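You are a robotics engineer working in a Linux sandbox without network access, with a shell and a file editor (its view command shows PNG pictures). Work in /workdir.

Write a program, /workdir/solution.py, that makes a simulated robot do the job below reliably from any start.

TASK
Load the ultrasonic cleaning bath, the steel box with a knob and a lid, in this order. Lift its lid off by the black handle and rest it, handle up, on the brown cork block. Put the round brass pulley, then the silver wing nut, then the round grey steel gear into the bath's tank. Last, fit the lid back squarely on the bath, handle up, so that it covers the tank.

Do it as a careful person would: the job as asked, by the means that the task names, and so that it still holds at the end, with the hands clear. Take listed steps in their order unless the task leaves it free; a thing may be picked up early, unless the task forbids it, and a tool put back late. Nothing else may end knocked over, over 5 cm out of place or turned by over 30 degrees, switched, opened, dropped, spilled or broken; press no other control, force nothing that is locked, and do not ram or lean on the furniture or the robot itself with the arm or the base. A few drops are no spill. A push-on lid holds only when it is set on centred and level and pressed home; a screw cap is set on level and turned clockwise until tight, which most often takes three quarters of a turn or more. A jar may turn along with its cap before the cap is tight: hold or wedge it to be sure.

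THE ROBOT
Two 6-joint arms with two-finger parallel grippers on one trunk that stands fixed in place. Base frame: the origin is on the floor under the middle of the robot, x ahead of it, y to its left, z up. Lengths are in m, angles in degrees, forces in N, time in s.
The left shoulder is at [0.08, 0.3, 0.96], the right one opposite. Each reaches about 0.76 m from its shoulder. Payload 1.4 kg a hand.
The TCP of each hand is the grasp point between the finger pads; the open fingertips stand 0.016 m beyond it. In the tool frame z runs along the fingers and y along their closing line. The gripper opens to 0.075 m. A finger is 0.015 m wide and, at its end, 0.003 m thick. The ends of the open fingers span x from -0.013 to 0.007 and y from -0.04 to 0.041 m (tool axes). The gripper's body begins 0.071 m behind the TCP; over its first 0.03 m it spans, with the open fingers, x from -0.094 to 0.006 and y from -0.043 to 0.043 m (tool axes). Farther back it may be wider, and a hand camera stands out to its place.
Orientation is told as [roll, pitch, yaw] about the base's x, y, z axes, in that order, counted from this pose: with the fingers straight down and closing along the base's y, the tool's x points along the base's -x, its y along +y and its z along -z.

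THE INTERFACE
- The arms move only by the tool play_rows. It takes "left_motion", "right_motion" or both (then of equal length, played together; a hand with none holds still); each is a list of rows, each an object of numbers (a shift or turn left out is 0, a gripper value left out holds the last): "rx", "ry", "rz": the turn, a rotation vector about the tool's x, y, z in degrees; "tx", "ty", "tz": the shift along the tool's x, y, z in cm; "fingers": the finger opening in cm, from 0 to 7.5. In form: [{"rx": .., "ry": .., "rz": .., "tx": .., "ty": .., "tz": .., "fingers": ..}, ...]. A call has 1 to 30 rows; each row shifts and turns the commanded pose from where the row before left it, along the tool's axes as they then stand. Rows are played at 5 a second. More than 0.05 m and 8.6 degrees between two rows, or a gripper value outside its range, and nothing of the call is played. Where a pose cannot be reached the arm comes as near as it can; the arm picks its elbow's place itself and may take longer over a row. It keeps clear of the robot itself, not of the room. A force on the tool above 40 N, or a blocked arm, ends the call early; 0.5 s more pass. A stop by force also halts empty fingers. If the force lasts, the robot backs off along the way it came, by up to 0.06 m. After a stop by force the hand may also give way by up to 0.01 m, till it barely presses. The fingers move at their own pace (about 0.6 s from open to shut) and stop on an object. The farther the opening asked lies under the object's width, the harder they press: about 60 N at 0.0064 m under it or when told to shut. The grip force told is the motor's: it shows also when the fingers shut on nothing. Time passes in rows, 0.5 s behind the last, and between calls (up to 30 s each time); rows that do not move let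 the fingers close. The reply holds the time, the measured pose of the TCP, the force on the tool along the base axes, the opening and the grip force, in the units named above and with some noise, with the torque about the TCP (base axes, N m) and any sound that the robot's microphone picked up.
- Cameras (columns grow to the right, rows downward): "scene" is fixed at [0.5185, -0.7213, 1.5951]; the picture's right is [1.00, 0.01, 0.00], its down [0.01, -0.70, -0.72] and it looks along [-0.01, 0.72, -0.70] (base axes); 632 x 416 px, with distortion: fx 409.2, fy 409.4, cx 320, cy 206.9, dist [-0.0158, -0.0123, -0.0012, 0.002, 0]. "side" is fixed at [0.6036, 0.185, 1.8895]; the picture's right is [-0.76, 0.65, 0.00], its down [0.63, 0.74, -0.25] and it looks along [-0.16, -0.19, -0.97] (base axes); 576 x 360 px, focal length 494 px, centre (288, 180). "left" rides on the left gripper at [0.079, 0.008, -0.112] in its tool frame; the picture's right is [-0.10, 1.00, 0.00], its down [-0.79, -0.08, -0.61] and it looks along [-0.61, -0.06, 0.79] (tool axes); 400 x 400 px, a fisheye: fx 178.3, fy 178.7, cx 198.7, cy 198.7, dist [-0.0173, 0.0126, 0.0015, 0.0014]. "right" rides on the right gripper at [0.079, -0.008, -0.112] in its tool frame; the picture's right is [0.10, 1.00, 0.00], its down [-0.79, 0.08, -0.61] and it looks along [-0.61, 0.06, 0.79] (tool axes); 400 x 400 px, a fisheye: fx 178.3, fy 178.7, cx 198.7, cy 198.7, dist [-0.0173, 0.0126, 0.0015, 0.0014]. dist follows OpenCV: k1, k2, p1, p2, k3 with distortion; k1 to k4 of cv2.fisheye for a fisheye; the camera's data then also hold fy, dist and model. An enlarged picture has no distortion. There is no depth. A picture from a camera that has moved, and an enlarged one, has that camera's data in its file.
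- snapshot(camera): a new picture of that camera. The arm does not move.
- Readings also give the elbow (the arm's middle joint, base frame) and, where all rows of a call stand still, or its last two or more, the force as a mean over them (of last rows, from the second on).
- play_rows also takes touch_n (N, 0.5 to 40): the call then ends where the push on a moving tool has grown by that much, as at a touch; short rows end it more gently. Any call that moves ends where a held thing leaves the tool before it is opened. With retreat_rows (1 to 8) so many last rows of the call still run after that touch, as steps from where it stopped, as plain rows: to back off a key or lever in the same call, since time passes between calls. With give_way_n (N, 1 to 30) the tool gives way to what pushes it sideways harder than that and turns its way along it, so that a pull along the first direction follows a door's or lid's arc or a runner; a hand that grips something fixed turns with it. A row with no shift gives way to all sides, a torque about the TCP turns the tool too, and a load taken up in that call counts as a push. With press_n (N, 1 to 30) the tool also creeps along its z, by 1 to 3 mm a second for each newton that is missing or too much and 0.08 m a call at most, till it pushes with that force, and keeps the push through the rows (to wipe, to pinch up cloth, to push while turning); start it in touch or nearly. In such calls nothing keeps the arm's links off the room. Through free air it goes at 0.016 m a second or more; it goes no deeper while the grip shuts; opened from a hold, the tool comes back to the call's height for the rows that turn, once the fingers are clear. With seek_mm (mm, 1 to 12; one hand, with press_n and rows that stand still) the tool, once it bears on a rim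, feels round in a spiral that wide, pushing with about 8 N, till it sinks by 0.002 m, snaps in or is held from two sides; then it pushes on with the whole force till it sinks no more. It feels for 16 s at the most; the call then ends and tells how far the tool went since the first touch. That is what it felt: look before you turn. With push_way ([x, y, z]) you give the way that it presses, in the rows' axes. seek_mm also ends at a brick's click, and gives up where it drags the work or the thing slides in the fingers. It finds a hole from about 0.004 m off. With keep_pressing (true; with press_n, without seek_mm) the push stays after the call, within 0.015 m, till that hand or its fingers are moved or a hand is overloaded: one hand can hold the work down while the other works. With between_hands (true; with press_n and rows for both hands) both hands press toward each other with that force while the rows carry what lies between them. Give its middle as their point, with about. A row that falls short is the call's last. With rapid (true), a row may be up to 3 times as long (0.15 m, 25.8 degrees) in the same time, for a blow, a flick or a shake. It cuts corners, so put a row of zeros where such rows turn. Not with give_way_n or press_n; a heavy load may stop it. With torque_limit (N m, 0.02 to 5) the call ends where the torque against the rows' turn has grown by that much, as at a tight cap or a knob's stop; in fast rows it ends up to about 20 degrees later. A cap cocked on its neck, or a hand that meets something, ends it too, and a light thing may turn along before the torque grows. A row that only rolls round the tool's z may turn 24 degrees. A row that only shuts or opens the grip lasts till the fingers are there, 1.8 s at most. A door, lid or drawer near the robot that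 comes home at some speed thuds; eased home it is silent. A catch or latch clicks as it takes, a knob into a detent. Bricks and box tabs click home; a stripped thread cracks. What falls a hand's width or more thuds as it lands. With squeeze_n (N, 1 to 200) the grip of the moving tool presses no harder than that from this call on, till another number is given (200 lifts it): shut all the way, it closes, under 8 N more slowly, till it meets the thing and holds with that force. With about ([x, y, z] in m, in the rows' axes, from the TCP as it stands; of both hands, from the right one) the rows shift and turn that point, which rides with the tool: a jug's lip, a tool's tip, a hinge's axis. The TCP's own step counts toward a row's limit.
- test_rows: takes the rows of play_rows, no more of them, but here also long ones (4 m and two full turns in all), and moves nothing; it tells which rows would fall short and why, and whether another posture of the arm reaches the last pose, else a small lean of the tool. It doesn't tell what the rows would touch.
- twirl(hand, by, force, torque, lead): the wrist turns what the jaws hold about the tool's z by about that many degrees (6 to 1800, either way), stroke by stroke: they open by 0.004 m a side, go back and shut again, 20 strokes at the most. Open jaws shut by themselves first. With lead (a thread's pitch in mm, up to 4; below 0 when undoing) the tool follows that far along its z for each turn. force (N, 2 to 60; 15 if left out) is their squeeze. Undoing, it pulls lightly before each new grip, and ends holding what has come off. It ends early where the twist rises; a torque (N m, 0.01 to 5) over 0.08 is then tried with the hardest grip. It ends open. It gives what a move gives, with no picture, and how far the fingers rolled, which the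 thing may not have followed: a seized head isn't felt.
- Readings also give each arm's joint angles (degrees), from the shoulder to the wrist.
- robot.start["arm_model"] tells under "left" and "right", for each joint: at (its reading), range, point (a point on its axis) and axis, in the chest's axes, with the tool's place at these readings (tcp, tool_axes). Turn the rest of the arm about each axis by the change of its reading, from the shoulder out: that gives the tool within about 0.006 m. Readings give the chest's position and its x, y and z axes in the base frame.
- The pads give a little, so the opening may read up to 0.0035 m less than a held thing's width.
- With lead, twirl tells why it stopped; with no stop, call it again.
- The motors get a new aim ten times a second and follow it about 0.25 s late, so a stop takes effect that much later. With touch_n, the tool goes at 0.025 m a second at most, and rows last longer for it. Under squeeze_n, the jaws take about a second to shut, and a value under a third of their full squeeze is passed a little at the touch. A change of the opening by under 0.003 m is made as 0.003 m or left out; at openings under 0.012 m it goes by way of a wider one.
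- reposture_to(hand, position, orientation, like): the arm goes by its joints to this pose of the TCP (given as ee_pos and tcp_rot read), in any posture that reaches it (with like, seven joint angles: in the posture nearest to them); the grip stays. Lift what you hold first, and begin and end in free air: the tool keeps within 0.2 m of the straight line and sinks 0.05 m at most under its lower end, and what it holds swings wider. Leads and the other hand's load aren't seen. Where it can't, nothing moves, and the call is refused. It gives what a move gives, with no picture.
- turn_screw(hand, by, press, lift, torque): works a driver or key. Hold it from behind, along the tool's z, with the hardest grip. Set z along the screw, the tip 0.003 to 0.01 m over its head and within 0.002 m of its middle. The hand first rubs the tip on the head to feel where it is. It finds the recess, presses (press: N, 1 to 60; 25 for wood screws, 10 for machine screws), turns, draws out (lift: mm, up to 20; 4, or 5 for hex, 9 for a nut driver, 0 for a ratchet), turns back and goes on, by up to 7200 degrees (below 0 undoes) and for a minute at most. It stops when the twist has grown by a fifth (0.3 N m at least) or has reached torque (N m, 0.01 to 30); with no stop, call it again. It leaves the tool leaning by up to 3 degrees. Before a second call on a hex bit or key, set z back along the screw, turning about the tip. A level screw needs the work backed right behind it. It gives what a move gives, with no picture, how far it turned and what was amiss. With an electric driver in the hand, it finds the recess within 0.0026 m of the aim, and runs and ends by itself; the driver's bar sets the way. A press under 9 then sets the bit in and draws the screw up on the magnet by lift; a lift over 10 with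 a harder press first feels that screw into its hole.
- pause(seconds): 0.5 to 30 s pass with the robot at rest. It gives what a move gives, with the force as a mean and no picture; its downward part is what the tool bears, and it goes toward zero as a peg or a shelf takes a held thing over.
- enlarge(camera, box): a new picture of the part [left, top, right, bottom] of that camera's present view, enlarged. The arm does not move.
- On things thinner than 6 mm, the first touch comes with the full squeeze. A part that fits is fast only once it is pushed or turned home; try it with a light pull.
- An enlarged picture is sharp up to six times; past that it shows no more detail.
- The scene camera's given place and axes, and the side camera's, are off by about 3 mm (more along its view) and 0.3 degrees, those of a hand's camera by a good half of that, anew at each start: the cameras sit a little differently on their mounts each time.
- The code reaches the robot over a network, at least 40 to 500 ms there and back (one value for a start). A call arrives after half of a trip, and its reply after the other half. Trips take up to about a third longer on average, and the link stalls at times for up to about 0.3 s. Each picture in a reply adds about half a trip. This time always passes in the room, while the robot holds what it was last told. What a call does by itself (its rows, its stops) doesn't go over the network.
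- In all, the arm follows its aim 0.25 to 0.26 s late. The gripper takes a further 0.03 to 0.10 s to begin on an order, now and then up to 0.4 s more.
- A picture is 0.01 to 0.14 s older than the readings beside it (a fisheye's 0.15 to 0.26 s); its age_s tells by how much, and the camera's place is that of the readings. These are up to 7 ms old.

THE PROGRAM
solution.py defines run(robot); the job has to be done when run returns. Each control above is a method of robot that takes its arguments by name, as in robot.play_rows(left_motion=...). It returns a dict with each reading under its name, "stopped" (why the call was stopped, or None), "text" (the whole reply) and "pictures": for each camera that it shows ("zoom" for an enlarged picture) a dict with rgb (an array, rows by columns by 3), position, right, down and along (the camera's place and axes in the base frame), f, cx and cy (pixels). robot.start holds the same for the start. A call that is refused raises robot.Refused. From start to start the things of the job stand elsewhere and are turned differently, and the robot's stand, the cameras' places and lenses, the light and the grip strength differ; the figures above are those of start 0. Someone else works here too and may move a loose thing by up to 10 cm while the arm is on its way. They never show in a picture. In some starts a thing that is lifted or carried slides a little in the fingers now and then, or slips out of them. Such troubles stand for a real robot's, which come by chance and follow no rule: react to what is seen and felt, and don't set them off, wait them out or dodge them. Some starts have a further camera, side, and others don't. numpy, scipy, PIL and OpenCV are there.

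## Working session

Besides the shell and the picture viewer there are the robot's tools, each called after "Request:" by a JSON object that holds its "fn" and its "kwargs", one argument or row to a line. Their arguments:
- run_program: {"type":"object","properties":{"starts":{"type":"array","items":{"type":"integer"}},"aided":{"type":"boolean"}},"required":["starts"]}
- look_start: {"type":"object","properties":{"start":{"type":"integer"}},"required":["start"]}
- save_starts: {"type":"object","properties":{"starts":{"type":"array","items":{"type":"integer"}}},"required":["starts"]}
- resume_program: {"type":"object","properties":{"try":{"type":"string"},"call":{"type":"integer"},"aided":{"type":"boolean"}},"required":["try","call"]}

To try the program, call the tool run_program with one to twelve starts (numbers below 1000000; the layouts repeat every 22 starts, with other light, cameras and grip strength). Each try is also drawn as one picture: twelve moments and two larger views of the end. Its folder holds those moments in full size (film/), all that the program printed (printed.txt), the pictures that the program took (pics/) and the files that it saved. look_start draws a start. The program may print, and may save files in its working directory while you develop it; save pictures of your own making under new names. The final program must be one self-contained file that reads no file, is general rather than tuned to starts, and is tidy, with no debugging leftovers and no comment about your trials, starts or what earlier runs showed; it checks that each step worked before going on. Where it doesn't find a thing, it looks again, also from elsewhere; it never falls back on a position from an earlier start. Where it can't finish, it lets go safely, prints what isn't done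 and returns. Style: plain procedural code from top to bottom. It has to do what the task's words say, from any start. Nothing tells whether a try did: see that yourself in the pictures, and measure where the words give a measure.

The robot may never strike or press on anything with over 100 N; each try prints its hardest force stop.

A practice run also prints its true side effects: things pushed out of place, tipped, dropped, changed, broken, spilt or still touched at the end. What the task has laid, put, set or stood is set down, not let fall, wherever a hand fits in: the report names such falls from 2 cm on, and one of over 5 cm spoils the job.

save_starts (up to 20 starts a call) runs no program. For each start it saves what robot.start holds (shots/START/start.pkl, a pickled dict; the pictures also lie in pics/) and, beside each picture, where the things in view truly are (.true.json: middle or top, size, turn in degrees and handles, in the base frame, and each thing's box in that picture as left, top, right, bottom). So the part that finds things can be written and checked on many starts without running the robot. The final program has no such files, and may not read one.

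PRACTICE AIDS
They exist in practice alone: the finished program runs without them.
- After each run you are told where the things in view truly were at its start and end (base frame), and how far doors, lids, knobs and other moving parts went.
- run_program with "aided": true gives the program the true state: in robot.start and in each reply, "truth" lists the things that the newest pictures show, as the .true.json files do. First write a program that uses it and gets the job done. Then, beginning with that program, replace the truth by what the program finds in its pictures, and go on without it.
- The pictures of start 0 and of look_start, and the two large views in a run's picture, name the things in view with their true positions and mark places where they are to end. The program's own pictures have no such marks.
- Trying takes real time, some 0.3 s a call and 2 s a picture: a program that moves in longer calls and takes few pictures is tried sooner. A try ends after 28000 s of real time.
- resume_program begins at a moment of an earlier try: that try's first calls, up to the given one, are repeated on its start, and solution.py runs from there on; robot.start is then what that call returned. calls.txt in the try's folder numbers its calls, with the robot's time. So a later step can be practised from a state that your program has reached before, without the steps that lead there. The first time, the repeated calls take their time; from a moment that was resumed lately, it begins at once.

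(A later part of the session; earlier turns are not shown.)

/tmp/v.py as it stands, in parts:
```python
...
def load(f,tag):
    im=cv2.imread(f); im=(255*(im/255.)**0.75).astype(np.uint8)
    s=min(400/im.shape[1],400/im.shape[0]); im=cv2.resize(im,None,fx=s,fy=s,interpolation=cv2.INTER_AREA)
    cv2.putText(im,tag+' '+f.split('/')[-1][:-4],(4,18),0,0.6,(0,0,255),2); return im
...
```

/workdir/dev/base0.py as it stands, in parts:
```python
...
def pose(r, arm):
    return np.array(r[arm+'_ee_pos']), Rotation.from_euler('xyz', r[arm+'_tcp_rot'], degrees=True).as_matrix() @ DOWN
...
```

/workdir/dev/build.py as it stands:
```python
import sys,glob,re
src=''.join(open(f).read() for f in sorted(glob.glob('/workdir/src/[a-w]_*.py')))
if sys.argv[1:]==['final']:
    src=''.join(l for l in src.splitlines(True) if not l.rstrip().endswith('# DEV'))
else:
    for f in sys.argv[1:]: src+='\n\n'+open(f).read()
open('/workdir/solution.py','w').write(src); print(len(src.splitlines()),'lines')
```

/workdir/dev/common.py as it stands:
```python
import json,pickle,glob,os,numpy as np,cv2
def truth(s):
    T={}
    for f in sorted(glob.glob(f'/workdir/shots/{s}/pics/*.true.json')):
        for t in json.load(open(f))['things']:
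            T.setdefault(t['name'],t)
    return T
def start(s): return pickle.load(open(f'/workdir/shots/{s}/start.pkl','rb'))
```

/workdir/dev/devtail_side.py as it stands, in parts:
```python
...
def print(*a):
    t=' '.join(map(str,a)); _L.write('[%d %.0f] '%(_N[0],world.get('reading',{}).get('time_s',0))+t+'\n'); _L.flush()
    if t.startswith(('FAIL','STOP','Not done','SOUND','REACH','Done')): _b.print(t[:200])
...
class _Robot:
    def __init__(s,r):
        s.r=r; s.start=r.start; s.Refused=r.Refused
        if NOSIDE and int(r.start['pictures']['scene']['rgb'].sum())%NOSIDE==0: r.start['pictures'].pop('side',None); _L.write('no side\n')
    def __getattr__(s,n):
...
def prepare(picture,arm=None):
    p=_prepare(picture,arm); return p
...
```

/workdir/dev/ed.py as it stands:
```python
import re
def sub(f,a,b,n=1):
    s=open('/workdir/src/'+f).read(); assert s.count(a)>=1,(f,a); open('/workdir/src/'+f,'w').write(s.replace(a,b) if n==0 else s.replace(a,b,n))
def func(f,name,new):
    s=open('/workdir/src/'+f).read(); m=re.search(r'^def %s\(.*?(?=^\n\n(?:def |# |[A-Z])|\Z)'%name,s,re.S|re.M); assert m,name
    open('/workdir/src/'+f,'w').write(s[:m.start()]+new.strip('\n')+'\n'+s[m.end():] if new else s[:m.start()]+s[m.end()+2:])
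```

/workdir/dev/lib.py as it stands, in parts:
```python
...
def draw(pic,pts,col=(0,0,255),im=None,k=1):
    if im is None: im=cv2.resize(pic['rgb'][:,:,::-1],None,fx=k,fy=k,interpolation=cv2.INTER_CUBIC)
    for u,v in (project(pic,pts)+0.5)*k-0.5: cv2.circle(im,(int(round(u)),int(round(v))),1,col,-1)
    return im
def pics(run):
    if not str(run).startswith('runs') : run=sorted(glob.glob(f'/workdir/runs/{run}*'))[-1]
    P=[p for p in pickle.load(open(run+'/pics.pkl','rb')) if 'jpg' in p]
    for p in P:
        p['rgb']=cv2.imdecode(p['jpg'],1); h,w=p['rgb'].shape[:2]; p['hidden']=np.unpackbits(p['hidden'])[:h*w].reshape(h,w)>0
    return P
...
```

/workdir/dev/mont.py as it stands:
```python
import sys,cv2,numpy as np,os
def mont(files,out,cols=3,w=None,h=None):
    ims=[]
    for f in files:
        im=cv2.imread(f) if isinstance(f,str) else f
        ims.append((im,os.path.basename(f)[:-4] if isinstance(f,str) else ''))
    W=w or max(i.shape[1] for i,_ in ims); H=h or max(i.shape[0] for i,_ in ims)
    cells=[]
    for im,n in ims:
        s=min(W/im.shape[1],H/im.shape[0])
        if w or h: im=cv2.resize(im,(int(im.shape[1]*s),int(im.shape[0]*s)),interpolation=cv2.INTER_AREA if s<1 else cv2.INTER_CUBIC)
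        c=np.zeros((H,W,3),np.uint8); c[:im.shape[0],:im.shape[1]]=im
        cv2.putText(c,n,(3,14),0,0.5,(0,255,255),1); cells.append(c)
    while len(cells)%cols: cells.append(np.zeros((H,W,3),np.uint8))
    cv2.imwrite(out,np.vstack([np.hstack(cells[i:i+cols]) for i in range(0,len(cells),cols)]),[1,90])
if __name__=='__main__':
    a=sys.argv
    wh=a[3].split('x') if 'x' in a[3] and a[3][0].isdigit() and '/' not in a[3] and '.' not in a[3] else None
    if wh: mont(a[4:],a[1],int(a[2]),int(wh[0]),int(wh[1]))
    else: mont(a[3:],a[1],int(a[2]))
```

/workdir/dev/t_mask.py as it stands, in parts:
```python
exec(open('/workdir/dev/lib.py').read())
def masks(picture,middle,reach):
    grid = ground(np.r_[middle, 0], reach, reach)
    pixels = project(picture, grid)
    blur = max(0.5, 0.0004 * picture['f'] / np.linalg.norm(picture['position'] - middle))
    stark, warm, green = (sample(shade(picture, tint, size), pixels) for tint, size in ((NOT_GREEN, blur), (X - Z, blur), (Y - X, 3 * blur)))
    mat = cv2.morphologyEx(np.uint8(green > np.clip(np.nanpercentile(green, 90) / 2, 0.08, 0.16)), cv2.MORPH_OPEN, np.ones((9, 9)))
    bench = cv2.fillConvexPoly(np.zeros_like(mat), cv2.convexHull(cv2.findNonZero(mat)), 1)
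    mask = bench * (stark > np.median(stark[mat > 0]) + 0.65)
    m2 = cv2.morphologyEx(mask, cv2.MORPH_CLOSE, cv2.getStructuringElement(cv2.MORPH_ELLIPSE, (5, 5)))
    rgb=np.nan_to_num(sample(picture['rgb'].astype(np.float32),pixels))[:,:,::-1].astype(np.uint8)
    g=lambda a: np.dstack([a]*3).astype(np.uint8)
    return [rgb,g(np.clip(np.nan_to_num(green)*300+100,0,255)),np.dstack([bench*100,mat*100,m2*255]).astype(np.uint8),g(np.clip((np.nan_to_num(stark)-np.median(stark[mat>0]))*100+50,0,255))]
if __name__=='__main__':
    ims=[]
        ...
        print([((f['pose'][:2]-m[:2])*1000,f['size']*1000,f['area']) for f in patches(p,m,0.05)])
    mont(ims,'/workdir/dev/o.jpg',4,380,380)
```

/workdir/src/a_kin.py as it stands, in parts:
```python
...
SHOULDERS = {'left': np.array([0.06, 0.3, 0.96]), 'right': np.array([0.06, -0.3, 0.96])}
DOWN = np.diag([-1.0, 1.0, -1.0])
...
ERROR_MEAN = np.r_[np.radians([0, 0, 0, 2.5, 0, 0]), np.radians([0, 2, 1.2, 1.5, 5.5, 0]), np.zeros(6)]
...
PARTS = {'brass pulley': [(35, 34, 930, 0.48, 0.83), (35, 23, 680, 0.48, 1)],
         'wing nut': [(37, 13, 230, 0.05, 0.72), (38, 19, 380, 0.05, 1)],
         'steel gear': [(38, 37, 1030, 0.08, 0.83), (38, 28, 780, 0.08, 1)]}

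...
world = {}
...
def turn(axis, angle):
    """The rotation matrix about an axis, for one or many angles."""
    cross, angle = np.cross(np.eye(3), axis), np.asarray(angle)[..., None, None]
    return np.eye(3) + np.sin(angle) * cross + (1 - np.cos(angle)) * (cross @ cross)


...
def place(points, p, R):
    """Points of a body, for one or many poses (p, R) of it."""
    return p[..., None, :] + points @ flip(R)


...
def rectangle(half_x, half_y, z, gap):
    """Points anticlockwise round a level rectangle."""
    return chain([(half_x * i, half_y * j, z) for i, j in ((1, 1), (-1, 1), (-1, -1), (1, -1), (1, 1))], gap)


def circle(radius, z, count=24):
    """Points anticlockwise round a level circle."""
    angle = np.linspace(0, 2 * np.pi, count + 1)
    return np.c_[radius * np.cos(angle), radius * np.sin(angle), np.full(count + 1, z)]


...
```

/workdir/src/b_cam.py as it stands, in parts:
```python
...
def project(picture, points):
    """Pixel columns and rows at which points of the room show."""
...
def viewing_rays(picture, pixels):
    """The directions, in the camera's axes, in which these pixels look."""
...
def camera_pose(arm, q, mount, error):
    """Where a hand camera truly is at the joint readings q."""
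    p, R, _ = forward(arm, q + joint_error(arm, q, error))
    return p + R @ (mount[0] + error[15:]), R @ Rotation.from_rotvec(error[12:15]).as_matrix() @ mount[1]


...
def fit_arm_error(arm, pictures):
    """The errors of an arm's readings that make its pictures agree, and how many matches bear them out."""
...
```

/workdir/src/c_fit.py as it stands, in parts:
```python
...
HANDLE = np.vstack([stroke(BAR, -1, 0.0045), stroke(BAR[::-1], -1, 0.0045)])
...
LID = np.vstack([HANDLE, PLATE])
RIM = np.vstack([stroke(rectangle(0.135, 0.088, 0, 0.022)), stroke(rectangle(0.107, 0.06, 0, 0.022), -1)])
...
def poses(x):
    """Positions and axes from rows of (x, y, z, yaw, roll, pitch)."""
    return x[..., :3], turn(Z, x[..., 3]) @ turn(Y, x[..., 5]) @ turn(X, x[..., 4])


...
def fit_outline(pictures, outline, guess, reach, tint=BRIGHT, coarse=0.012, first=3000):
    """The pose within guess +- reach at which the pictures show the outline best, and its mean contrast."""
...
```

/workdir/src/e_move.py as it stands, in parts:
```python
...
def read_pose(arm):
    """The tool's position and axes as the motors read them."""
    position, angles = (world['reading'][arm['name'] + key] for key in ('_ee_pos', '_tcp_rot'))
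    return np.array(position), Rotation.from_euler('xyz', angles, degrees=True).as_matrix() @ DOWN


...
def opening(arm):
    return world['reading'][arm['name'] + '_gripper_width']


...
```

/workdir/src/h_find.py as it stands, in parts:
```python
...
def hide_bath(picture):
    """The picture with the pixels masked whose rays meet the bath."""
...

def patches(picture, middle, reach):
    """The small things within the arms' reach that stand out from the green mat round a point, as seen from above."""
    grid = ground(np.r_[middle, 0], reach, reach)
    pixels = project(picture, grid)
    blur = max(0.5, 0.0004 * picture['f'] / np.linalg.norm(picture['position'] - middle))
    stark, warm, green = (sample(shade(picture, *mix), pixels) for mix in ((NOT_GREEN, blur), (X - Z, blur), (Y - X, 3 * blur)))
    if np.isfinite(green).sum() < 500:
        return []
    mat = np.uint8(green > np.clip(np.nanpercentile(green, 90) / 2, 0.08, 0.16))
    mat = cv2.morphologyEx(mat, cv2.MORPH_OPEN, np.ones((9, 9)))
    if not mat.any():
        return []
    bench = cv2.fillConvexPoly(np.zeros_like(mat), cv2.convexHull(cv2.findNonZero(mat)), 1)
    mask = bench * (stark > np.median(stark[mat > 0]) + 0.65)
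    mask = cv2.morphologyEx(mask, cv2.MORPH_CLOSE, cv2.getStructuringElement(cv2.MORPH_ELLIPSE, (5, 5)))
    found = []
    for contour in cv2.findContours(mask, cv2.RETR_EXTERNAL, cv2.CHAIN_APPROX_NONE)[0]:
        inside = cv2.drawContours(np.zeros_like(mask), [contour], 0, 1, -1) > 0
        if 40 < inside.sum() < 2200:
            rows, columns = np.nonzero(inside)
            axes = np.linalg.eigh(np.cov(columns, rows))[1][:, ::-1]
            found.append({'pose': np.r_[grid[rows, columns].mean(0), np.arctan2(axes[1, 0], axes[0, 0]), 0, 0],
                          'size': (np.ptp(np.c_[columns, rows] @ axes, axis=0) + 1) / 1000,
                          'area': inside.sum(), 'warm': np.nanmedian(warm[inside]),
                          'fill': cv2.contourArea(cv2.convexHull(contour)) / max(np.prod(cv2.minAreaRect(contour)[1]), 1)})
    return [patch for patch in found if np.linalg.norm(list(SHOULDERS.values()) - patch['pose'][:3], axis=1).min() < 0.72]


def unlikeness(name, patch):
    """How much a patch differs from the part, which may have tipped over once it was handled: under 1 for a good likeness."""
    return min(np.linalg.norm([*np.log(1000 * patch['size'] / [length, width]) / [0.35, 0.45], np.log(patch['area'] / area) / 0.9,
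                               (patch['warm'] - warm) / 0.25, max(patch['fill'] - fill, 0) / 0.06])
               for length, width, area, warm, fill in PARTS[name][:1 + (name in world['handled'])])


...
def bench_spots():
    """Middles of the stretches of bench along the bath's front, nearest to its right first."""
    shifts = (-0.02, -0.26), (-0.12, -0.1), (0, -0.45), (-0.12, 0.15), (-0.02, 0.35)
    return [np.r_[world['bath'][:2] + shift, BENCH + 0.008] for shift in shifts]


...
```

```bash
cd /workdir && cat > dev/replay.py <<'EOF'
exec(open('/workdir/dev/lib.py').read())
def new_arm(name):
    side=1 if name=='left' else -1
    arm=dict(name=name,side=side,base=SHOULDERS[name],error=ERROR_MEAN,heading=np.zeros(6),calibrated=False)
    s=start(0); world['reading']=s; prepare(s['pictures'][name],arm); arm['mount0']=arm['mount']; return arm
def saved(run,n,arm,width=0.075):
    f=glob.glob(f'/workdir/runs/{run}/pics/{n:03d}_*.json')[0]; d=json.load(open(f))
    d['rgb']=cv2.imread(f.replace('.json','.png'))[:,:,::-1].copy()
    A=np.array([d['right'],d['down'],d['along']]).T; u,_,v=np.linalg.svd(A@arm['mount0'][1].T); R=u@v; p=np.array(d['position'])-R@arm['mount0'][0]
    n=arm['name']; world['reading']={n+'_ee_pos':p,n+'_tcp_rot':Rotation.from_matrix(R@DOWN).as_euler('xyz',degrees=True),n+'_gripper_width':width}
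    return prepare(d,arm)
def recal(run,arm,outline,pose):
    ns=[int(f.split('/')[-1][:3]) for f in sorted(glob.glob(f'/workdir/runs/{run}/pics/*_{arm["name"]}.json'))][1:9]
    P=[saved(run,n,arm) for n in ns]
    arm['error'],m=fit_arm_error(arm,P)
    for p in P: p['position'],p['axes']=camera_pose(arm,p['joints'],arm['mount'],arm['error'])
    seen,score=fit_outline(P,outline,pose,[0.045,0.045,0.03,0.06,0,0])
    arm['error'][0]-=arm['side']*(pose[3]-seen[3]); arm['base']=pose[:3]-turn(Z,pose[3]-seen[3])@(seen[:3]-arm['base'])
    print('recal',m,round(score,2))
EOF
cat > /tmp/t120.py <<'EOF'
exec(open('/workdir/dev/replay.py').read())
t=open('/workdir/dev/t_mask.py').read(); exec(t[t.index('def masks'):t.index('if __name__')])
run='022_start120'; world.update(bath=np.array([0.53,-0.143,0.96,-np.pi/2,0,0]),handled=set(),waiting=['wing nut','steel gear'],parts={})
arm=new_arm('right'); recal(run,arm,RIM,world['bath'])
ims=[]
for n in (162,169,171,175,196,199,201):
    p=hide_bath(saved(run,n,arm,0.037)); mid=np.array([0.42,-0.35,0.788])
    F=patches(p,mid,0.2)
    print(n,[((f['pose'][:2]*1000).round(),(f['size']*1000).round(),f['area'],round(f['warm'],2),round(f['fill'],2),round(unlikeness('wing nut',f),1)) for f in F])
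    m=masks(p,mid,0.2); ims+=[cv2.resize(i[100:300,100:300],(400,400),interpolation=cv2.INTER_NEAREST) for i in (m[0],m[2])]
mont(ims,'/workdir/dev/o.jpg',4,400,400)
EOF
python3 /tmp/t120.py
```

```text
recal 649 0.44
162 [(array([ 437., -226.]), array([19.,  4.]), np.int64(64), np.float32(0.19), np.float64(0.94), np.float64(5.0)), (array([ 419., -322.]), array([37., 15.]), np.int64(248), np.float32(0.2), np.float64(0.63), np.float64(0.7)), (array([ 505., -389.]), array([40., 37.]), np.int64(985), np.float32(0.3), np.float64(0.8), np.float64(3.3))]
169 [(array([ 437., -385.]), array([12.,  5.]), np.int64(42), np.float32(0.19), np.float64(0.8), np.float64(4.5)), (array([ 506., -390.]), array([40., 38.]), np.int64(1015), np.float32(0.3), np.float64(0.81), np.float64(3.4))]
171 [(array([ 504., -390.]), array([40., 37.]), np.int64(1035), np.float32(0.29), np.float64(0.79), np.float64(3.2))]
175 [(array([ 433., -369.]), array([15.,  6.]), np.int64(55), np.float32(0.22), np.float64(0.7), np.float64(3.5)), (array([ 509., -390.]), array([40., 35.]), np.int64(880), np.float32(0.29), np.float64(0.77), np.float64(3.0))]
196 [(array([ 506., -387.]), array([39., 37.]), np.int64(1010), np.float32(0.29), np.float64(0.78), np.float64(3.2))]
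199 [(array([ 505., -388.]), array([39., 37.]), np.int64(1043), np.float32(0.29), np.float64(0.8), np.float64(3.3))]
201 [(array([ 432., -377.]), array([41., 15.]), np.int64(295), np.float32(0.19), np.float64(0.65), np.float64(0.8)), (array([ 509., -392.]), array([38., 35.]), np.int64(879), np.float32(0.3), np.float64(0.75), np.float64(2.9))]
```

View /workdir/dev/o.jpg

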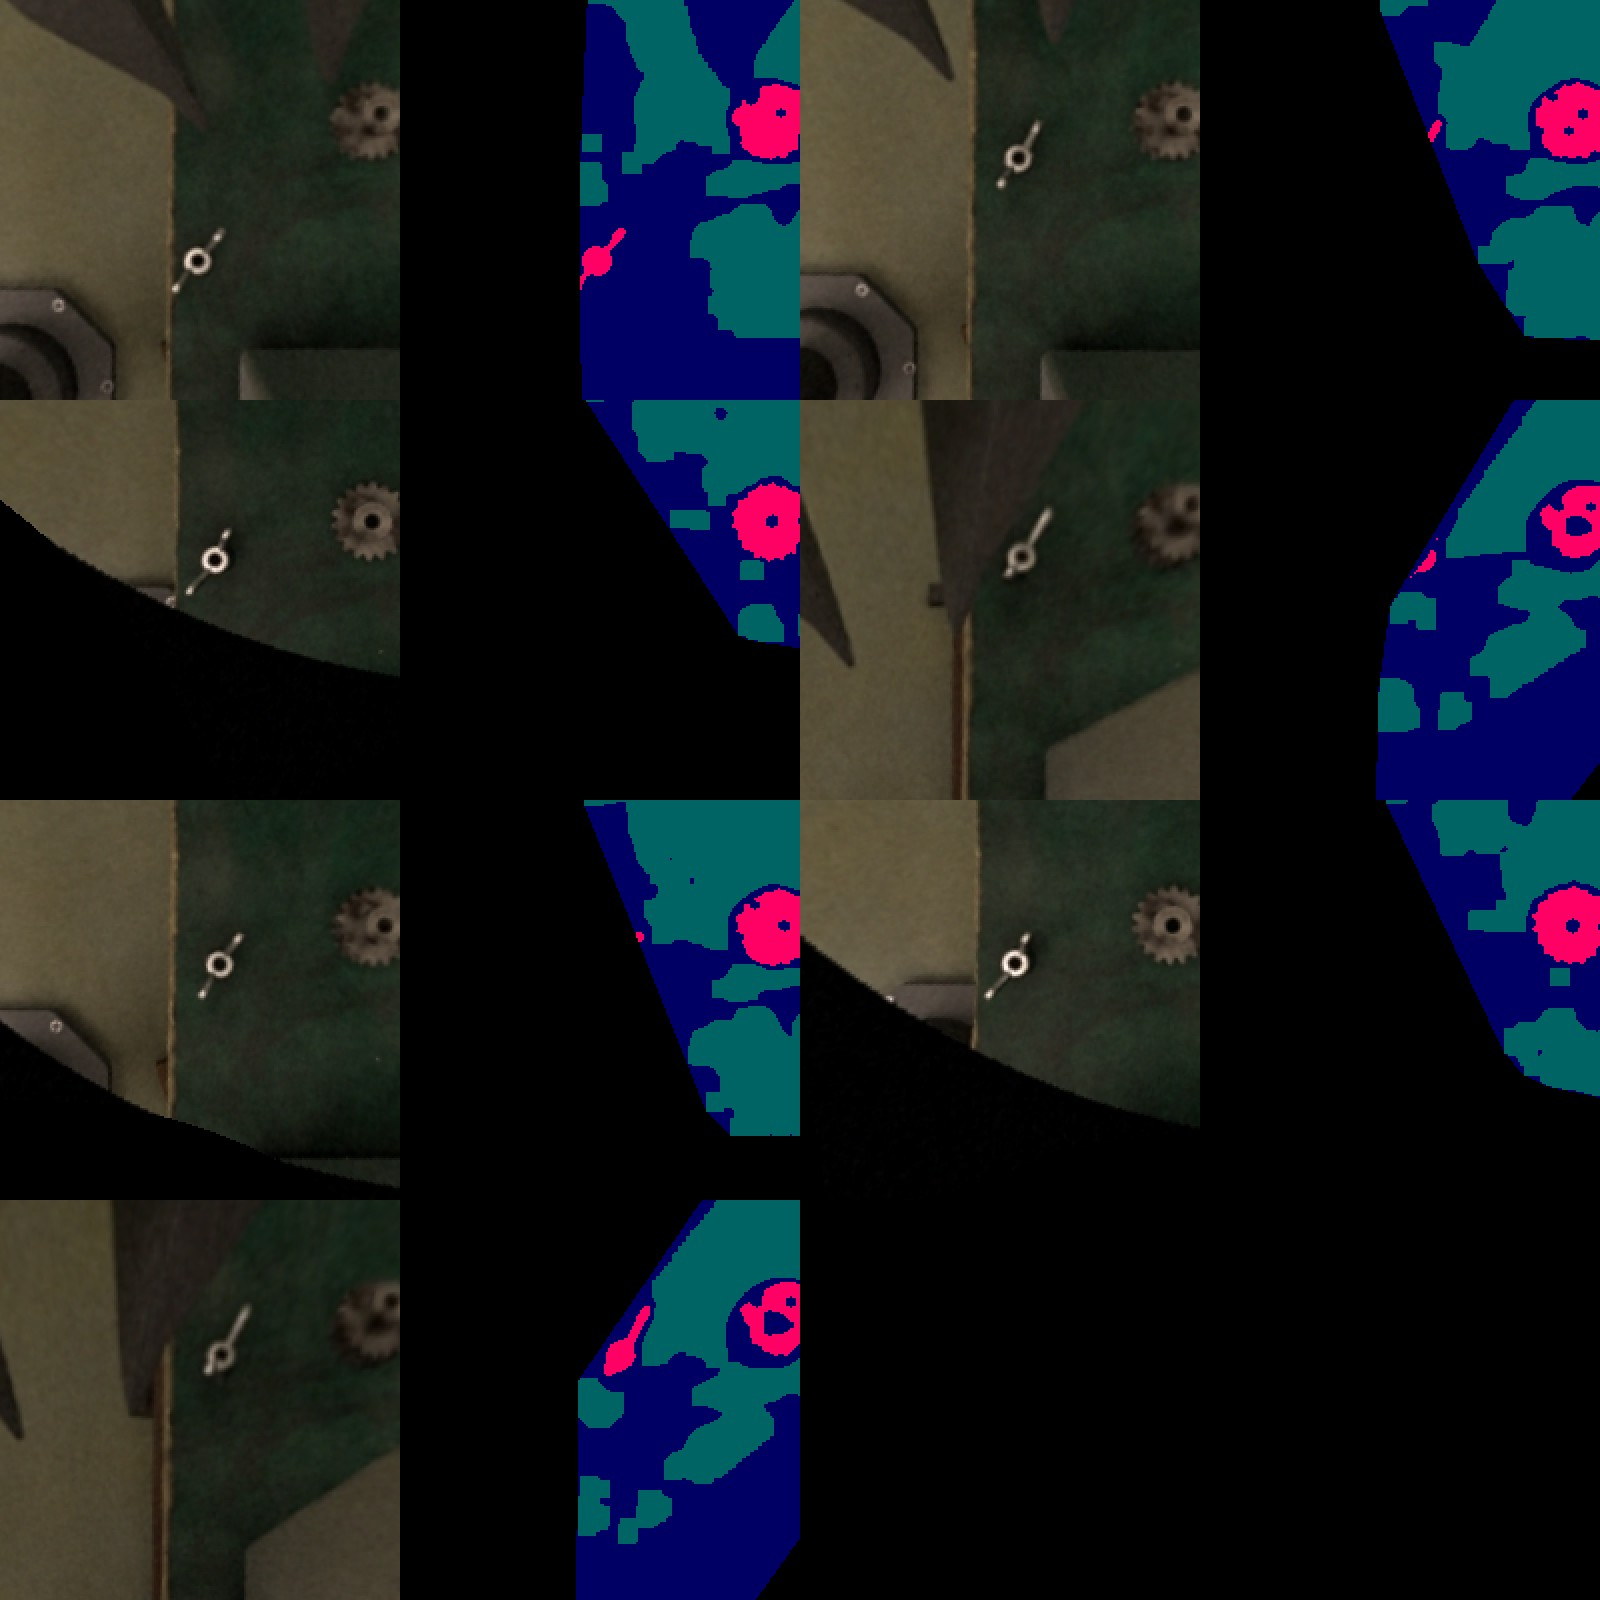

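```bash
cd /workdir && cat > dev/t_bench.py <<'EOF'
exec(open('/workdir/dev/replay.py').read())
import inspect
src=open('/workdir/src_bak5/h_find.py').read(); src=src[src.index('def patches'):src.index('def unlikeness')]
old="    bench = cv2.fillConvexPoly(np.zeros_like(mat), cv2.convexHull(cv2.findNonZero(mat)), 1)\n"
V={'A':old,
'B':"    bench = cv2.rectangle(np.zeros_like(mat), cv2.boundingRect(mat), 1, -1)\n"}
for k in (0.25,0.4):
    V['C%g'%k]=f"""    dark = cv2.morphologyEx(np.uint8(stark < np.median(stark[mat > 0]) + {k}), cv2.MORPH_OPEN, np.ones((9, 9)))
    labels = cv2.connectedComponents(dark | mat)[1]
    bench = cv2.fillConvexPoly(np.zeros_like(mat), cv2.convexHull(cv2.findNonZero(np.uint8(np.isin(labels, labels[mat > 0])))), 1)
"""
F={}
for k,v in V.items():
    assert old in src; exec(src.replace(old,v).replace('def patches','def _p')); F[k]=_p
world.update(handled=set(),waiting=list(PARTS),parts={})
cases=[]
def test(tag,p,things,mid,reach,kind):
    res={k:f(p,mid,reach) for k,f in F.items()}
    for name,c in things.items():
        if np.abs(c[:2]-mid[:2]).max()>reach-0.025: continue
        px=project(p,circle(0.02,0,8)+c).astype(int); h,w=p['hidden'].shape
        if px.min()<0 or (px[:,0]>=w).any() or (px[:,1]>=h).any() or p['hidden'][px[:,1],px[:,0]].any(): continue
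        row={}
        for k,r in res.items():
            near=[(unlikeness(name,q),np.linalg.norm((q['pose'][:2]-c[:2]))) for q in r if np.linalg.norm(q['pose'][:2]-c[:2])<0.022]
            row[k]=min(near) if near else (9,0.03)
        cases.append((tag,kind,name,row))
    for k,r in res.items():
        for q in r:
            if all(np.linalg.norm(q['pose'][:2]-c[:2])>0.03 for c in things.values()):
                u=min(unlikeness(n,q) for n in PARTS)
                if u<2.2: false.append((k,kind,u,tag))
false=[]
for run in sorted(glob.glob('/workdir/runs/01[5-9]*')+glob.glob('/workdir/runs/02[034]*')):
    if not os.path.exists(run+'/pics.pkl'): continue
    for p in pics(run[9:]):
        if 'lid' not in p['things'] or p['things']['lid'][2]>0.9 or not p['truth']: continue
        things={n:np.r_[p['truth'][n]['centre'][:2],0.788] for n in PARTS if n in p['truth'] and p['truth'][n]['centre'][2]<0.795}
        if not things: continue
        world['bath']=p['things']['bath']; a=p['axes'][:,2]
        hand=p['camera'] in ('left','right')
        if p.get('model')=='fisheye':
            d={n:np.linalg.norm(c-p['position']) for n,c in things.items()}; n=min(d,key=d.get)
            if not 0.17<d[n]<0.3: continue
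            test(f"{run[14:]}:{p['call']}",hide_bath(p),things,things[n]+[0.01,0.01,0],0.2,'over')
        else:
            ray=viewing_rays(p,np.array(p['rgb'].shape[1::-1])/2.)@p['axes'].T; mid=p['position']+ray*(0.788-p['position'][2])/ray[2]
            n=min(things,key=lambda n:np.linalg.norm(things[n]-mid))
            if hand and np.linalg.norm(things[n]-mid)<0.03:
                test(f"{run[14:]}:{p['call']}",hide_bath(p),things,things[n],0.05,'close' if p['position'][2]>0.955 and ray[2]/np.linalg.norm(ray)<-0.9 else 'near')
            elif not hand and np.linalg.norm(mid-bench_spots()[0])<0.1:
                test(f"{run[14:]}:{p['call']}",hide_bath(p),things,bench_spots()[0],0.3,'fixed')
pickle.dump((cases,false),open('/tmp/bench.pkl','wb'))
for kind,lim in (('fixed',2.2),('over',2.2),('close',1.3),('near',8)):
    C=[c for c in cases if c[1]==kind]
    print(kind,len(C),{k:(sum(c[3][k][0]>lim for c in C),sum(f[0]==k and f[1]==kind and f[2]<1.0 for f in false),sum(f[0]==k and f[1]==kind for f in false)) for k in F})
for c in cases:
    u=[v[0] for v in c[3].values()]; e=[v[1] for v in c[3].values()]
    if max(u)-min(u)>0.5 or max(e)-min(e)>0.002: print(c[:3],{k:(round(float(v[0]),1),round(float(v[1])*1000,1)) for k,v in c[3].items()})
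run='022_start120'; world.update(bath=np.array([0.53,-0.143,0.96,-np.pi/2,0,0]))
arm=new_arm('right'); recal(run,arm,RIM,world['bath']); cases=[]
for n in (162,169,171,175,196,199,201,163,203,207):
    c=np.array([0.421,-0.32,0.788] if n<165 else [0.431,-0.375,0.788])
    test(n,hide_bath(saved(run,n,arm,0.037)),{'wing nut':c},c,0.2 if n not in (163,203,207) else 0.05,'x')
for c in cases: print(c[:3],{k:(round(float(v[0]),1),round(float(v[1])*1000,1)) for k,v in c[3].items()})
EOF
time python3 dev/t_bench.py 2>&1 | cut -c1-220 | tail -70
```

```text
fixed 154 {'A': (np.int64(10), np.int64(1), 13), 'B': (np.int64(11), np.int64(2), 11), 'C0.25': (np.int64(10), np.int64(2), 15), 'C0.4': (np.int64(11), np.int64(3), 17)}
over 244 {'A': (np.int64(14), np.int64(17), 79), 'B': (np.int64(13), np.int64(16), 74), 'C0.25': (np.int64(13), np.int64(17), 86), 'C0.4': (np.int64(12), np.int64(19), 86)}
close 136 {'A': (np.int64(0), np.int64(3), 8), 'B': (np.int64(0), np.int64(2), 2), 'C0.25': (np.int64(0), np.int64(3), 8), 'C0.4': (np.int64(0), np.int64(3), 8)}
near 117 {'A': (np.int64(1), np.int64(2), 4), 'B': (np.int64(1), np.int64(0), 1), 'C0.25': (np.int64(1), np.int64(1), 4), 'C0.4': (np.int64(1), np.int64(1), 5)}
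('015_start13:219', 'over', 'wing nut') {'A': (0.6, 12.2), 'B': (2.1, 18.3), 'C0.25': (0.6, 12.2), 'C0.4': (0.6, 12.2)}
('016_start10:54', 'fixed', 'wing nut') {'A': (9.0, 30.0), 'B': (2.3, 4.8), 'C0.25': (3.6, 1.5), 'C0.4': (2.3, 5.2)}
('016_start13:99', 'over', 'wing nut') {'A': (9.0, 30.0), 'B': (9.0, 30.0), 'C0.25': (3.6, 10.3), 'C0.4': (0.7, 6.3)}
('016_start13:99', 'over', 'steel gear') {'A': (1.7, 5.4), 'B': (1.8, 5.7), 'C0.25': (1.5, 6.2), 'C0.4': (0.8, 6.4)}
('017_start12:133', 'over', 'wing nut') {'A': (0.5, 15.5), 'B': (0.7, 18.5), 'C0.25': (0.5, 15.5), 'C0.4': (0.5, 16.1)}
('017_start15:66', 'fixed', 'wing nut') {'A': (1.4, 3.1), 'B': (0.6, 1.4), 'C0.25': (0.6, 1.4), 'C0.4': (9.0, 30.0)}
('018_start20:59', 'fixed', 'steel gear') {'A': (0.9, 6.1), 'B': (2.1, 3.7), 'C0.25': (0.8, 6.2), 'C0.4': (0.7, 6.0)}
('018_start20:85', 'over', 'steel gear') {'A': (0.9, 5.8), 'B': (2.0, 3.0), 'C0.25': (0.9, 5.8), 'C0.4': (0.8, 5.8)}
('018_start20:138', 'over', 'steel gear') {'A': (1.2, 9.7), 'B': (0.8, 6.7), 'C0.25': (1.2, 9.6), 'C0.4': (1.1, 9.5)}
('019_start28:61', 'fixed', 'wing nut') {'A': (0.9, 21.2), 'B': (5.5, 18.2), 'C0.25': (0.9, 21.2), 'C0.4': (0.9, 20.3)}
('019_start28:114', 'over', 'wing nut') {'A': (9.0, 30.0), 'B': (1.7, 19.8), 'C0.25': (1.3, 21.9), 'C0.4': (1.4, 21.4)}
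('020_start54:87', 'over', 'wing nut') {'A': (4.3, 4.2), 'B': (4.2, 4.2), 'C0.25': (4.3, 4.2), 'C0.4': (3.0, 4.4)}
recal 649 0.44
(162, 'x', 'wing nut') {'A': (0.7, 2.3), 'B': (0.7, 2.3), 'C0.25': (0.7, 2.2), 'C0.4': (1.0, 3.0)}
(169, 'x', 'wing nut') {'A': (9.0, 30.0), 'B': (0.7, 3.3), 'C0.25': (0.7, 3.3), 'C0.4': (0.7, 3.3)}
(171, 'x', 'wing nut') {'A': (9.0, 30.0), 'B': (0.7, 5.6), 'C0.25': (9.0, 30.0), 'C0.4': (3.4, 5.0)}
(196, 'x', 'wing nut') {'A': (9.0, 30.0), 'B': (0.8, 7.1), 'C0.25': (1.1, 3.9), 'C0.4': (0.8, 7.1)}
(199, 'x', 'wing nut') {'A': (9.0, 30.0), 'B': (0.7, 9.1), 'C0.25': (9.0, 30.0), 'C0.4': (9.0, 30.0)}
(163, 'x', 'wing nut') {'A': (0.7, 2.0), 'B': (0.7, 2.1), 'C0.25': (0.7, 2.3), 'C0.4': (0.8, 3.7)}
(203, 'x', 'wing nut') {'A': (0.7, 4.9), 'B': (0.7, 4.9), 'C0.25': (0.7, 4.9), 'C0.4': (0.7, 4.9)}
(207, 'x', 'wing nut') {'A': (0.7, 2.9), 'B': (0.7, 2.9), 'C0.25': (0.7, 2.9), 'C0.4': (0.7, 2.9)}
real	1m47.295s
user	1m44.873s
sys	0m4.624s
```

```bash
cd /workdir && cat > /tmp/t102.py <<'EOF'
exec(open('/workdir/dev/replay.py').read())
run='021_start102'; closed=np.array([0.59,0.01,0.963,-np.pi/2,0,0])
arm=new_arm('left'); recal(run,arm,LID,closed); ims=[]
for a,b in ((273,278),(283,287)):
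    p=saved(run,a,arm,0.026)
    lid,s=fit_outline([p],LID,[0.509,0.331,0.813,0,0,0],[0.12,0.12,0,1.6,0,0],first=20000); print('lid',lid[:4]*[1000,1000,1000,57.3],round(s,2))
    picture=saved(run,b,arm,0.026)
    for _ in range(3):
        seen, score = fit_outline([picture], LID, lid, [0.015, 0.015, 0, 0.06, 0, 0], coarse=0.006)
        handle, handle_score = fit_outline([picture], HANDLE, seen, [0.008, 0.008, 0, 0, 0, 0], coarse=0.004)
        wide,ws=fit_outline([picture], LID, lid, [0.11, 0.11, 0, 0.6, 0, 0], first=20000)
        print(b,(seen-lid)[:4]*[1000,1000,1000,57.3],round(score,3),(handle-lid)[:2]*1000,round(handle_score,3),'wide',(wide-lid)[:4]*[1000,1000,1000,57.3],round(ws,3))
    im=draw(picture,place(LID[:,:3],*poses(seen)),k=2); draw(picture,place(LID[:,:3],*poses(wide)),(0,255,0),im,2); ims.append(im)
mont(ims,'/workdir/dev/o.jpg',2,700,700)
EOF
python3 /tmp/t102.py
```

```text
recal 610 0.39
lid [509.1 330.3 813.  -75.4] 0.54
278 [1.1 6.5 0.  3.3] 0.15 [1.1 6.7] 0.25 wide [-12.7  45.8   0.    5.7] 0.191
278 [1.1 6.5 0.  3.3] 0.151 [1.  6.6] 0.249 wide [-13.2  47.4   0.    5.9] 0.19
278 [-0.3  3.5  0.  -0.2] 0.154 [-0.9  5.2] 0.263 wide [-12.6  45.3   0.    5.4] 0.191
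lid [508.6 331.5 813.  -75.7] 0.51
287 [1.4 3.7 0.  2.5] 0.157 [1.4 4.3] 0.266 wide [-10.3  39.2   0.    5.1] 0.174
287 [1.3 4.5 0.  2.7] 0.157 [1.3 4.7] 0.266 wide [-13.2  47.4   0.    4.8] 0.176
287 [1.6 3.3 0.  2.5] 0.157 [1.3 4.3] 0.266 wide [-8.7 34.4  0.   4.2] 0.176
```

View /workdir/dev/o.jpg

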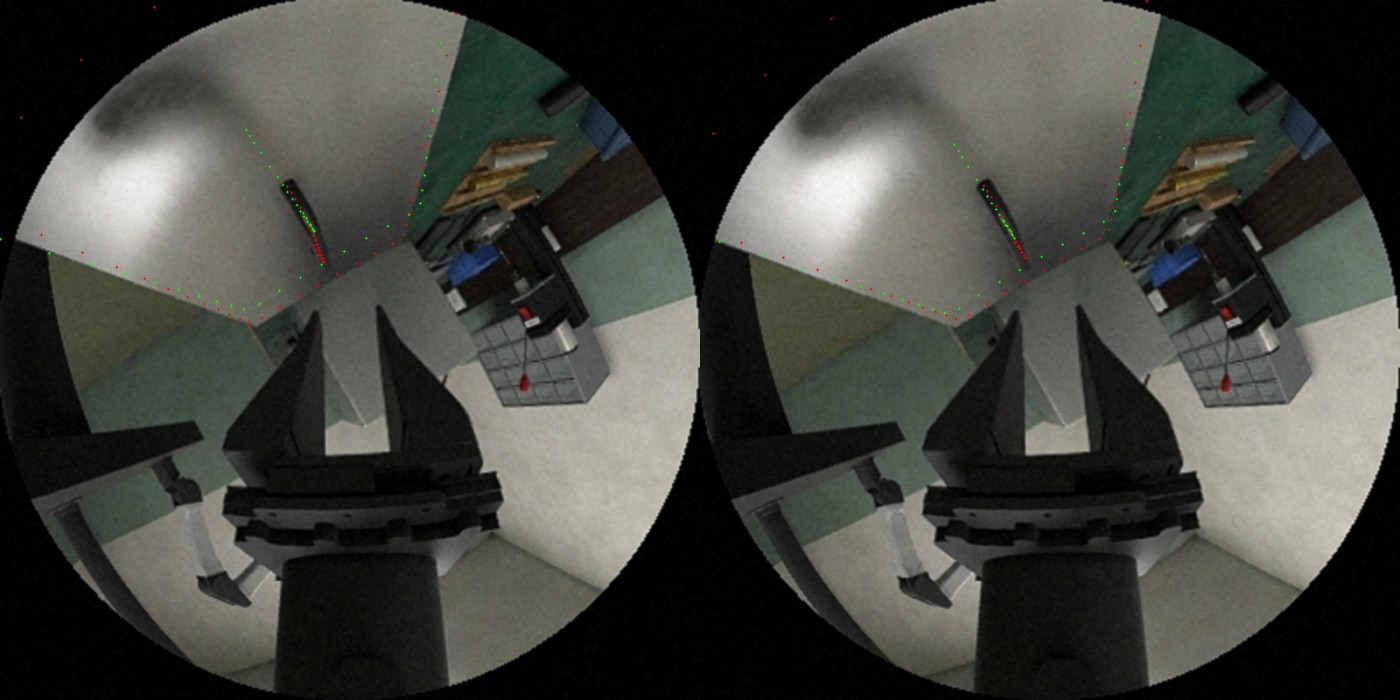

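```bash
cd /workdir && cat > dev/t_moved.py <<'EOF'
exec(open('/workdir/dev/replay.py').read())
import re
cases=[]
for run in sorted(glob.glob('/workdir/runs/01[6-9]*')+glob.glob('/workdir/runs/02[03]*')):
    calls=[int(m) for m in re.findall(r'\[(\d+) \d+\]   near lid',open(run+'/dev.txt').read())]
    for p in pics(run[9:]):
        if p['call'] in calls and p.get('model')=='fisheye': cases.append((f"{run[14:]}:{p['call']}",p,p['things']['lid']))
run='021_start102'; arm=new_arm('left'); recal(run,arm,LID,np.array([0.59,0.01,0.963,-np.pi/2,0,0]))
for b in (278,287): cases.append((f'102:{b}',saved(run,b,arm,0.026),np.array([0.509,0.331,0.813,np.radians(-75.5),0,0])))
def scores(picture,lid):
    seen, score = fit_outline([picture], LID, lid, [0.015, 0.015, 0, 0.06, 0, 0], coarse=0.006)
    handle, hs = fit_outline([picture], HANDLE, seen, [0.008, 0.008, 0, 0, 0, 0], coarse=0.004)
    wide=fit_outline([picture], LID, lid, [0.11, 0.11, 0, 0.6, 0, 0], first=20000)[1]
    sz=fit_outline([picture], LID, lid, [0.015, 0.015, 0.008, 0.06, 0, 0], coarse=0.006)[1]
    wz=fit_outline([picture], LID, lid, [0.11, 0.11, 0.008, 0.6, 0, 0], first=20000)[1]
    return score,hs,wide,sz,wz
rng=np.random.default_rng(1); out=[]
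for tag,p,lid in cases:
    a=rng.uniform(0,2*np.pi) if rng.random()<0.5 else lid[3]+np.pi*rng.integers(2)+rng.normal()*0.15; d=rng.uniform(0.04,0.1)
    out.append((tag,scores(p,lid),scores(p,lid+[d*np.cos(a),d*np.sin(a),0,rng.normal()*0.1,0,0])))
pickle.dump(out,open('/tmp/moved.pkl','wb'))
S,M=np.array([o[1] for o in out]),np.array([o[2] for o in out]); print(len(S))
for name,f in (('now',lambda s:s[:,2]-s[:,0]),('local z',lambda s:s[:,2]-s[:,3]),('both z',lambda s:s[:,4]-s[:,3])):
    print(name,'in place, top',np.sort(f(S))[-4:].round(3).tolist(),'displaced with a handle seen, lowest',np.sort(f(M)[M[:,1]>=0.12])[:8].round(3).tolist(),(M[:,1]>=0.12).sum())
print(S[-2:].round(2).tolist())
EOF
time python3 dev/t_moved.py
```

```text
recal 610 0.39
96
now in place, top [0.011, 0.022, 0.024, 0.038] displaced with a handle seen, lowest [0.0, 0.015, 0.046, 0.064, 0.066, 0.067, 0.067, 0.077] 60
local z in place, top [0.015, 0.015, 0.024, 0.025] displaced with a handle seen, lowest [-0.025, -0.016, -0.006, 0.012, 0.018, 0.024, 0.041, 0.064] 60
both z in place, top [0.021, 0.023, 0.026, 0.027] displaced with a handle seen, lowest [0.009, 0.022, 0.033, 0.045, 0.052, 0.064, 0.075, 0.082] 60
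[[0.15, 0.26, 0.19, 0.23, 0.22], [0.16, 0.27, 0.18, 0.22, 0.22]]
real	5m46.252s
user	5m10.600s
sys	0m33.059s
```

```bash
cd /workdir && cat > /tmp/e3.py <<'EOF'
exec(open('dev/ed.py').read())
sub('h_find.py', "    bench = cv2.fillConvexPoly(np.zeros_like(mat), cv2.convexHull(cv2.findNonZero(mat)), 1)\n",
                 "    bench = cv2.rectangle(np.zeros_like(mat), cv2.boundingRect(mat), 1, -1)\n")
sub('i_job.py', """    seen, score = fit_outline([picture], LID, lid, [0.015, 0.015, 0, 0.06, 0, 0], coarse=0.006)
    handle, handle_score = fit_outline([picture], HANDLE, seen, [0.008, 0.008, 0, 0, 0, 0], coarse=0.004)
    print('  near lid', (seen - lid)[:4] * [1000, 1000, 1000, 57.3], round(score, 2), (handle - lid)[:2] * 1000, round(handle_score, 2))  # DEV
    if handle_score < 0.12 or fit_outline([picture], LID, lid, [0.11, 0.11, 0, 0.6, 0, 0], first=20000)[1] > score + 0.04:
""", """    seen = fit_outline([picture], LID, lid, [0.015, 0.015, 0, 0.06, 0, 0], coarse=0.006)[0]
    handle, handle_score = fit_outline([picture], HANDLE, seen, [0.008, 0.008, 0, 0, 0, 0], coarse=0.004)
    score_here = fit_outline([picture], LID, lid, [0.015, 0.015, 0.008, 0.06, 0, 0], coarse=0.006)[1]
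    score_anywhere = fit_outline([picture], LID, lid, [0.11, 0.11, 0.008, 0.6, 0, 0], first=20000)[1]
    print('  near lid', (seen - lid)[:4] * [1000, 1000, 1000, 57.3], round(score_here, 2), round(score_anywhere, 2), (handle - lid)[:2] * 1000, round(handle_score, 2))  # DEV
    if handle_score < 0.12 or score_anywhere > score_here + 0.04:
""")
EOF
python3 /tmp/e3.py && python3 dev/build.py final && python3 dev/lint.py | head -3 && python3 -c "import solution" && diff dev/final_v1.py solution.py; cp solution.py dev/final_v2.py
```

```text
1369 lines
unused top {'run'}
longest 134 0
no doc ['flip', 'read_joints', 'true_joints', 'opening', 'set_fingers', 'park', 'snapshot', 'pick_opening', 'tank_floor', 'go_straight', 'holds_handle', 'release_lid', 'carry_part', 'run']
897c897
<     bench = cv2.fillConvexPoly(np.zeros_like(mat), cv2.convexHull(cv2.findNonZero(mat)), 1)
---
>     bench = cv2.rectangle(np.zeros_like(mat), cv2.boundingRect(mat), 1, -1)
1054c1054
<     seen, score = fit_outline([picture], LID, lid, [0.015, 0.015, 0, 0.06, 0, 0], coarse=0.006)
---
>     seen = fit_outline([picture], LID, lid, [0.015, 0.015, 0, 0.06, 0, 0], coarse=0.006)[0]
1056c1056,1058
<     if handle_score < 0.12 or fit_outline([picture], LID, lid, [0.11, 0.11, 0, 0.6, 0, 0], first=20000)[1] > score + 0.04:
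---
>     score_here = fit_outline([picture], LID, lid, [0.015, 0.015, 0.008, 0.06, 0, 0], coarse=0.006)[1]
>     score_anywhere = fit_outline([picture], LID, lid, [0.11, 0.11, 0.008, 0.6, 0, 0], first=20000)[1]
>     if handle_score < 0.12 or score_anywhere > score_here + 0.04:
```

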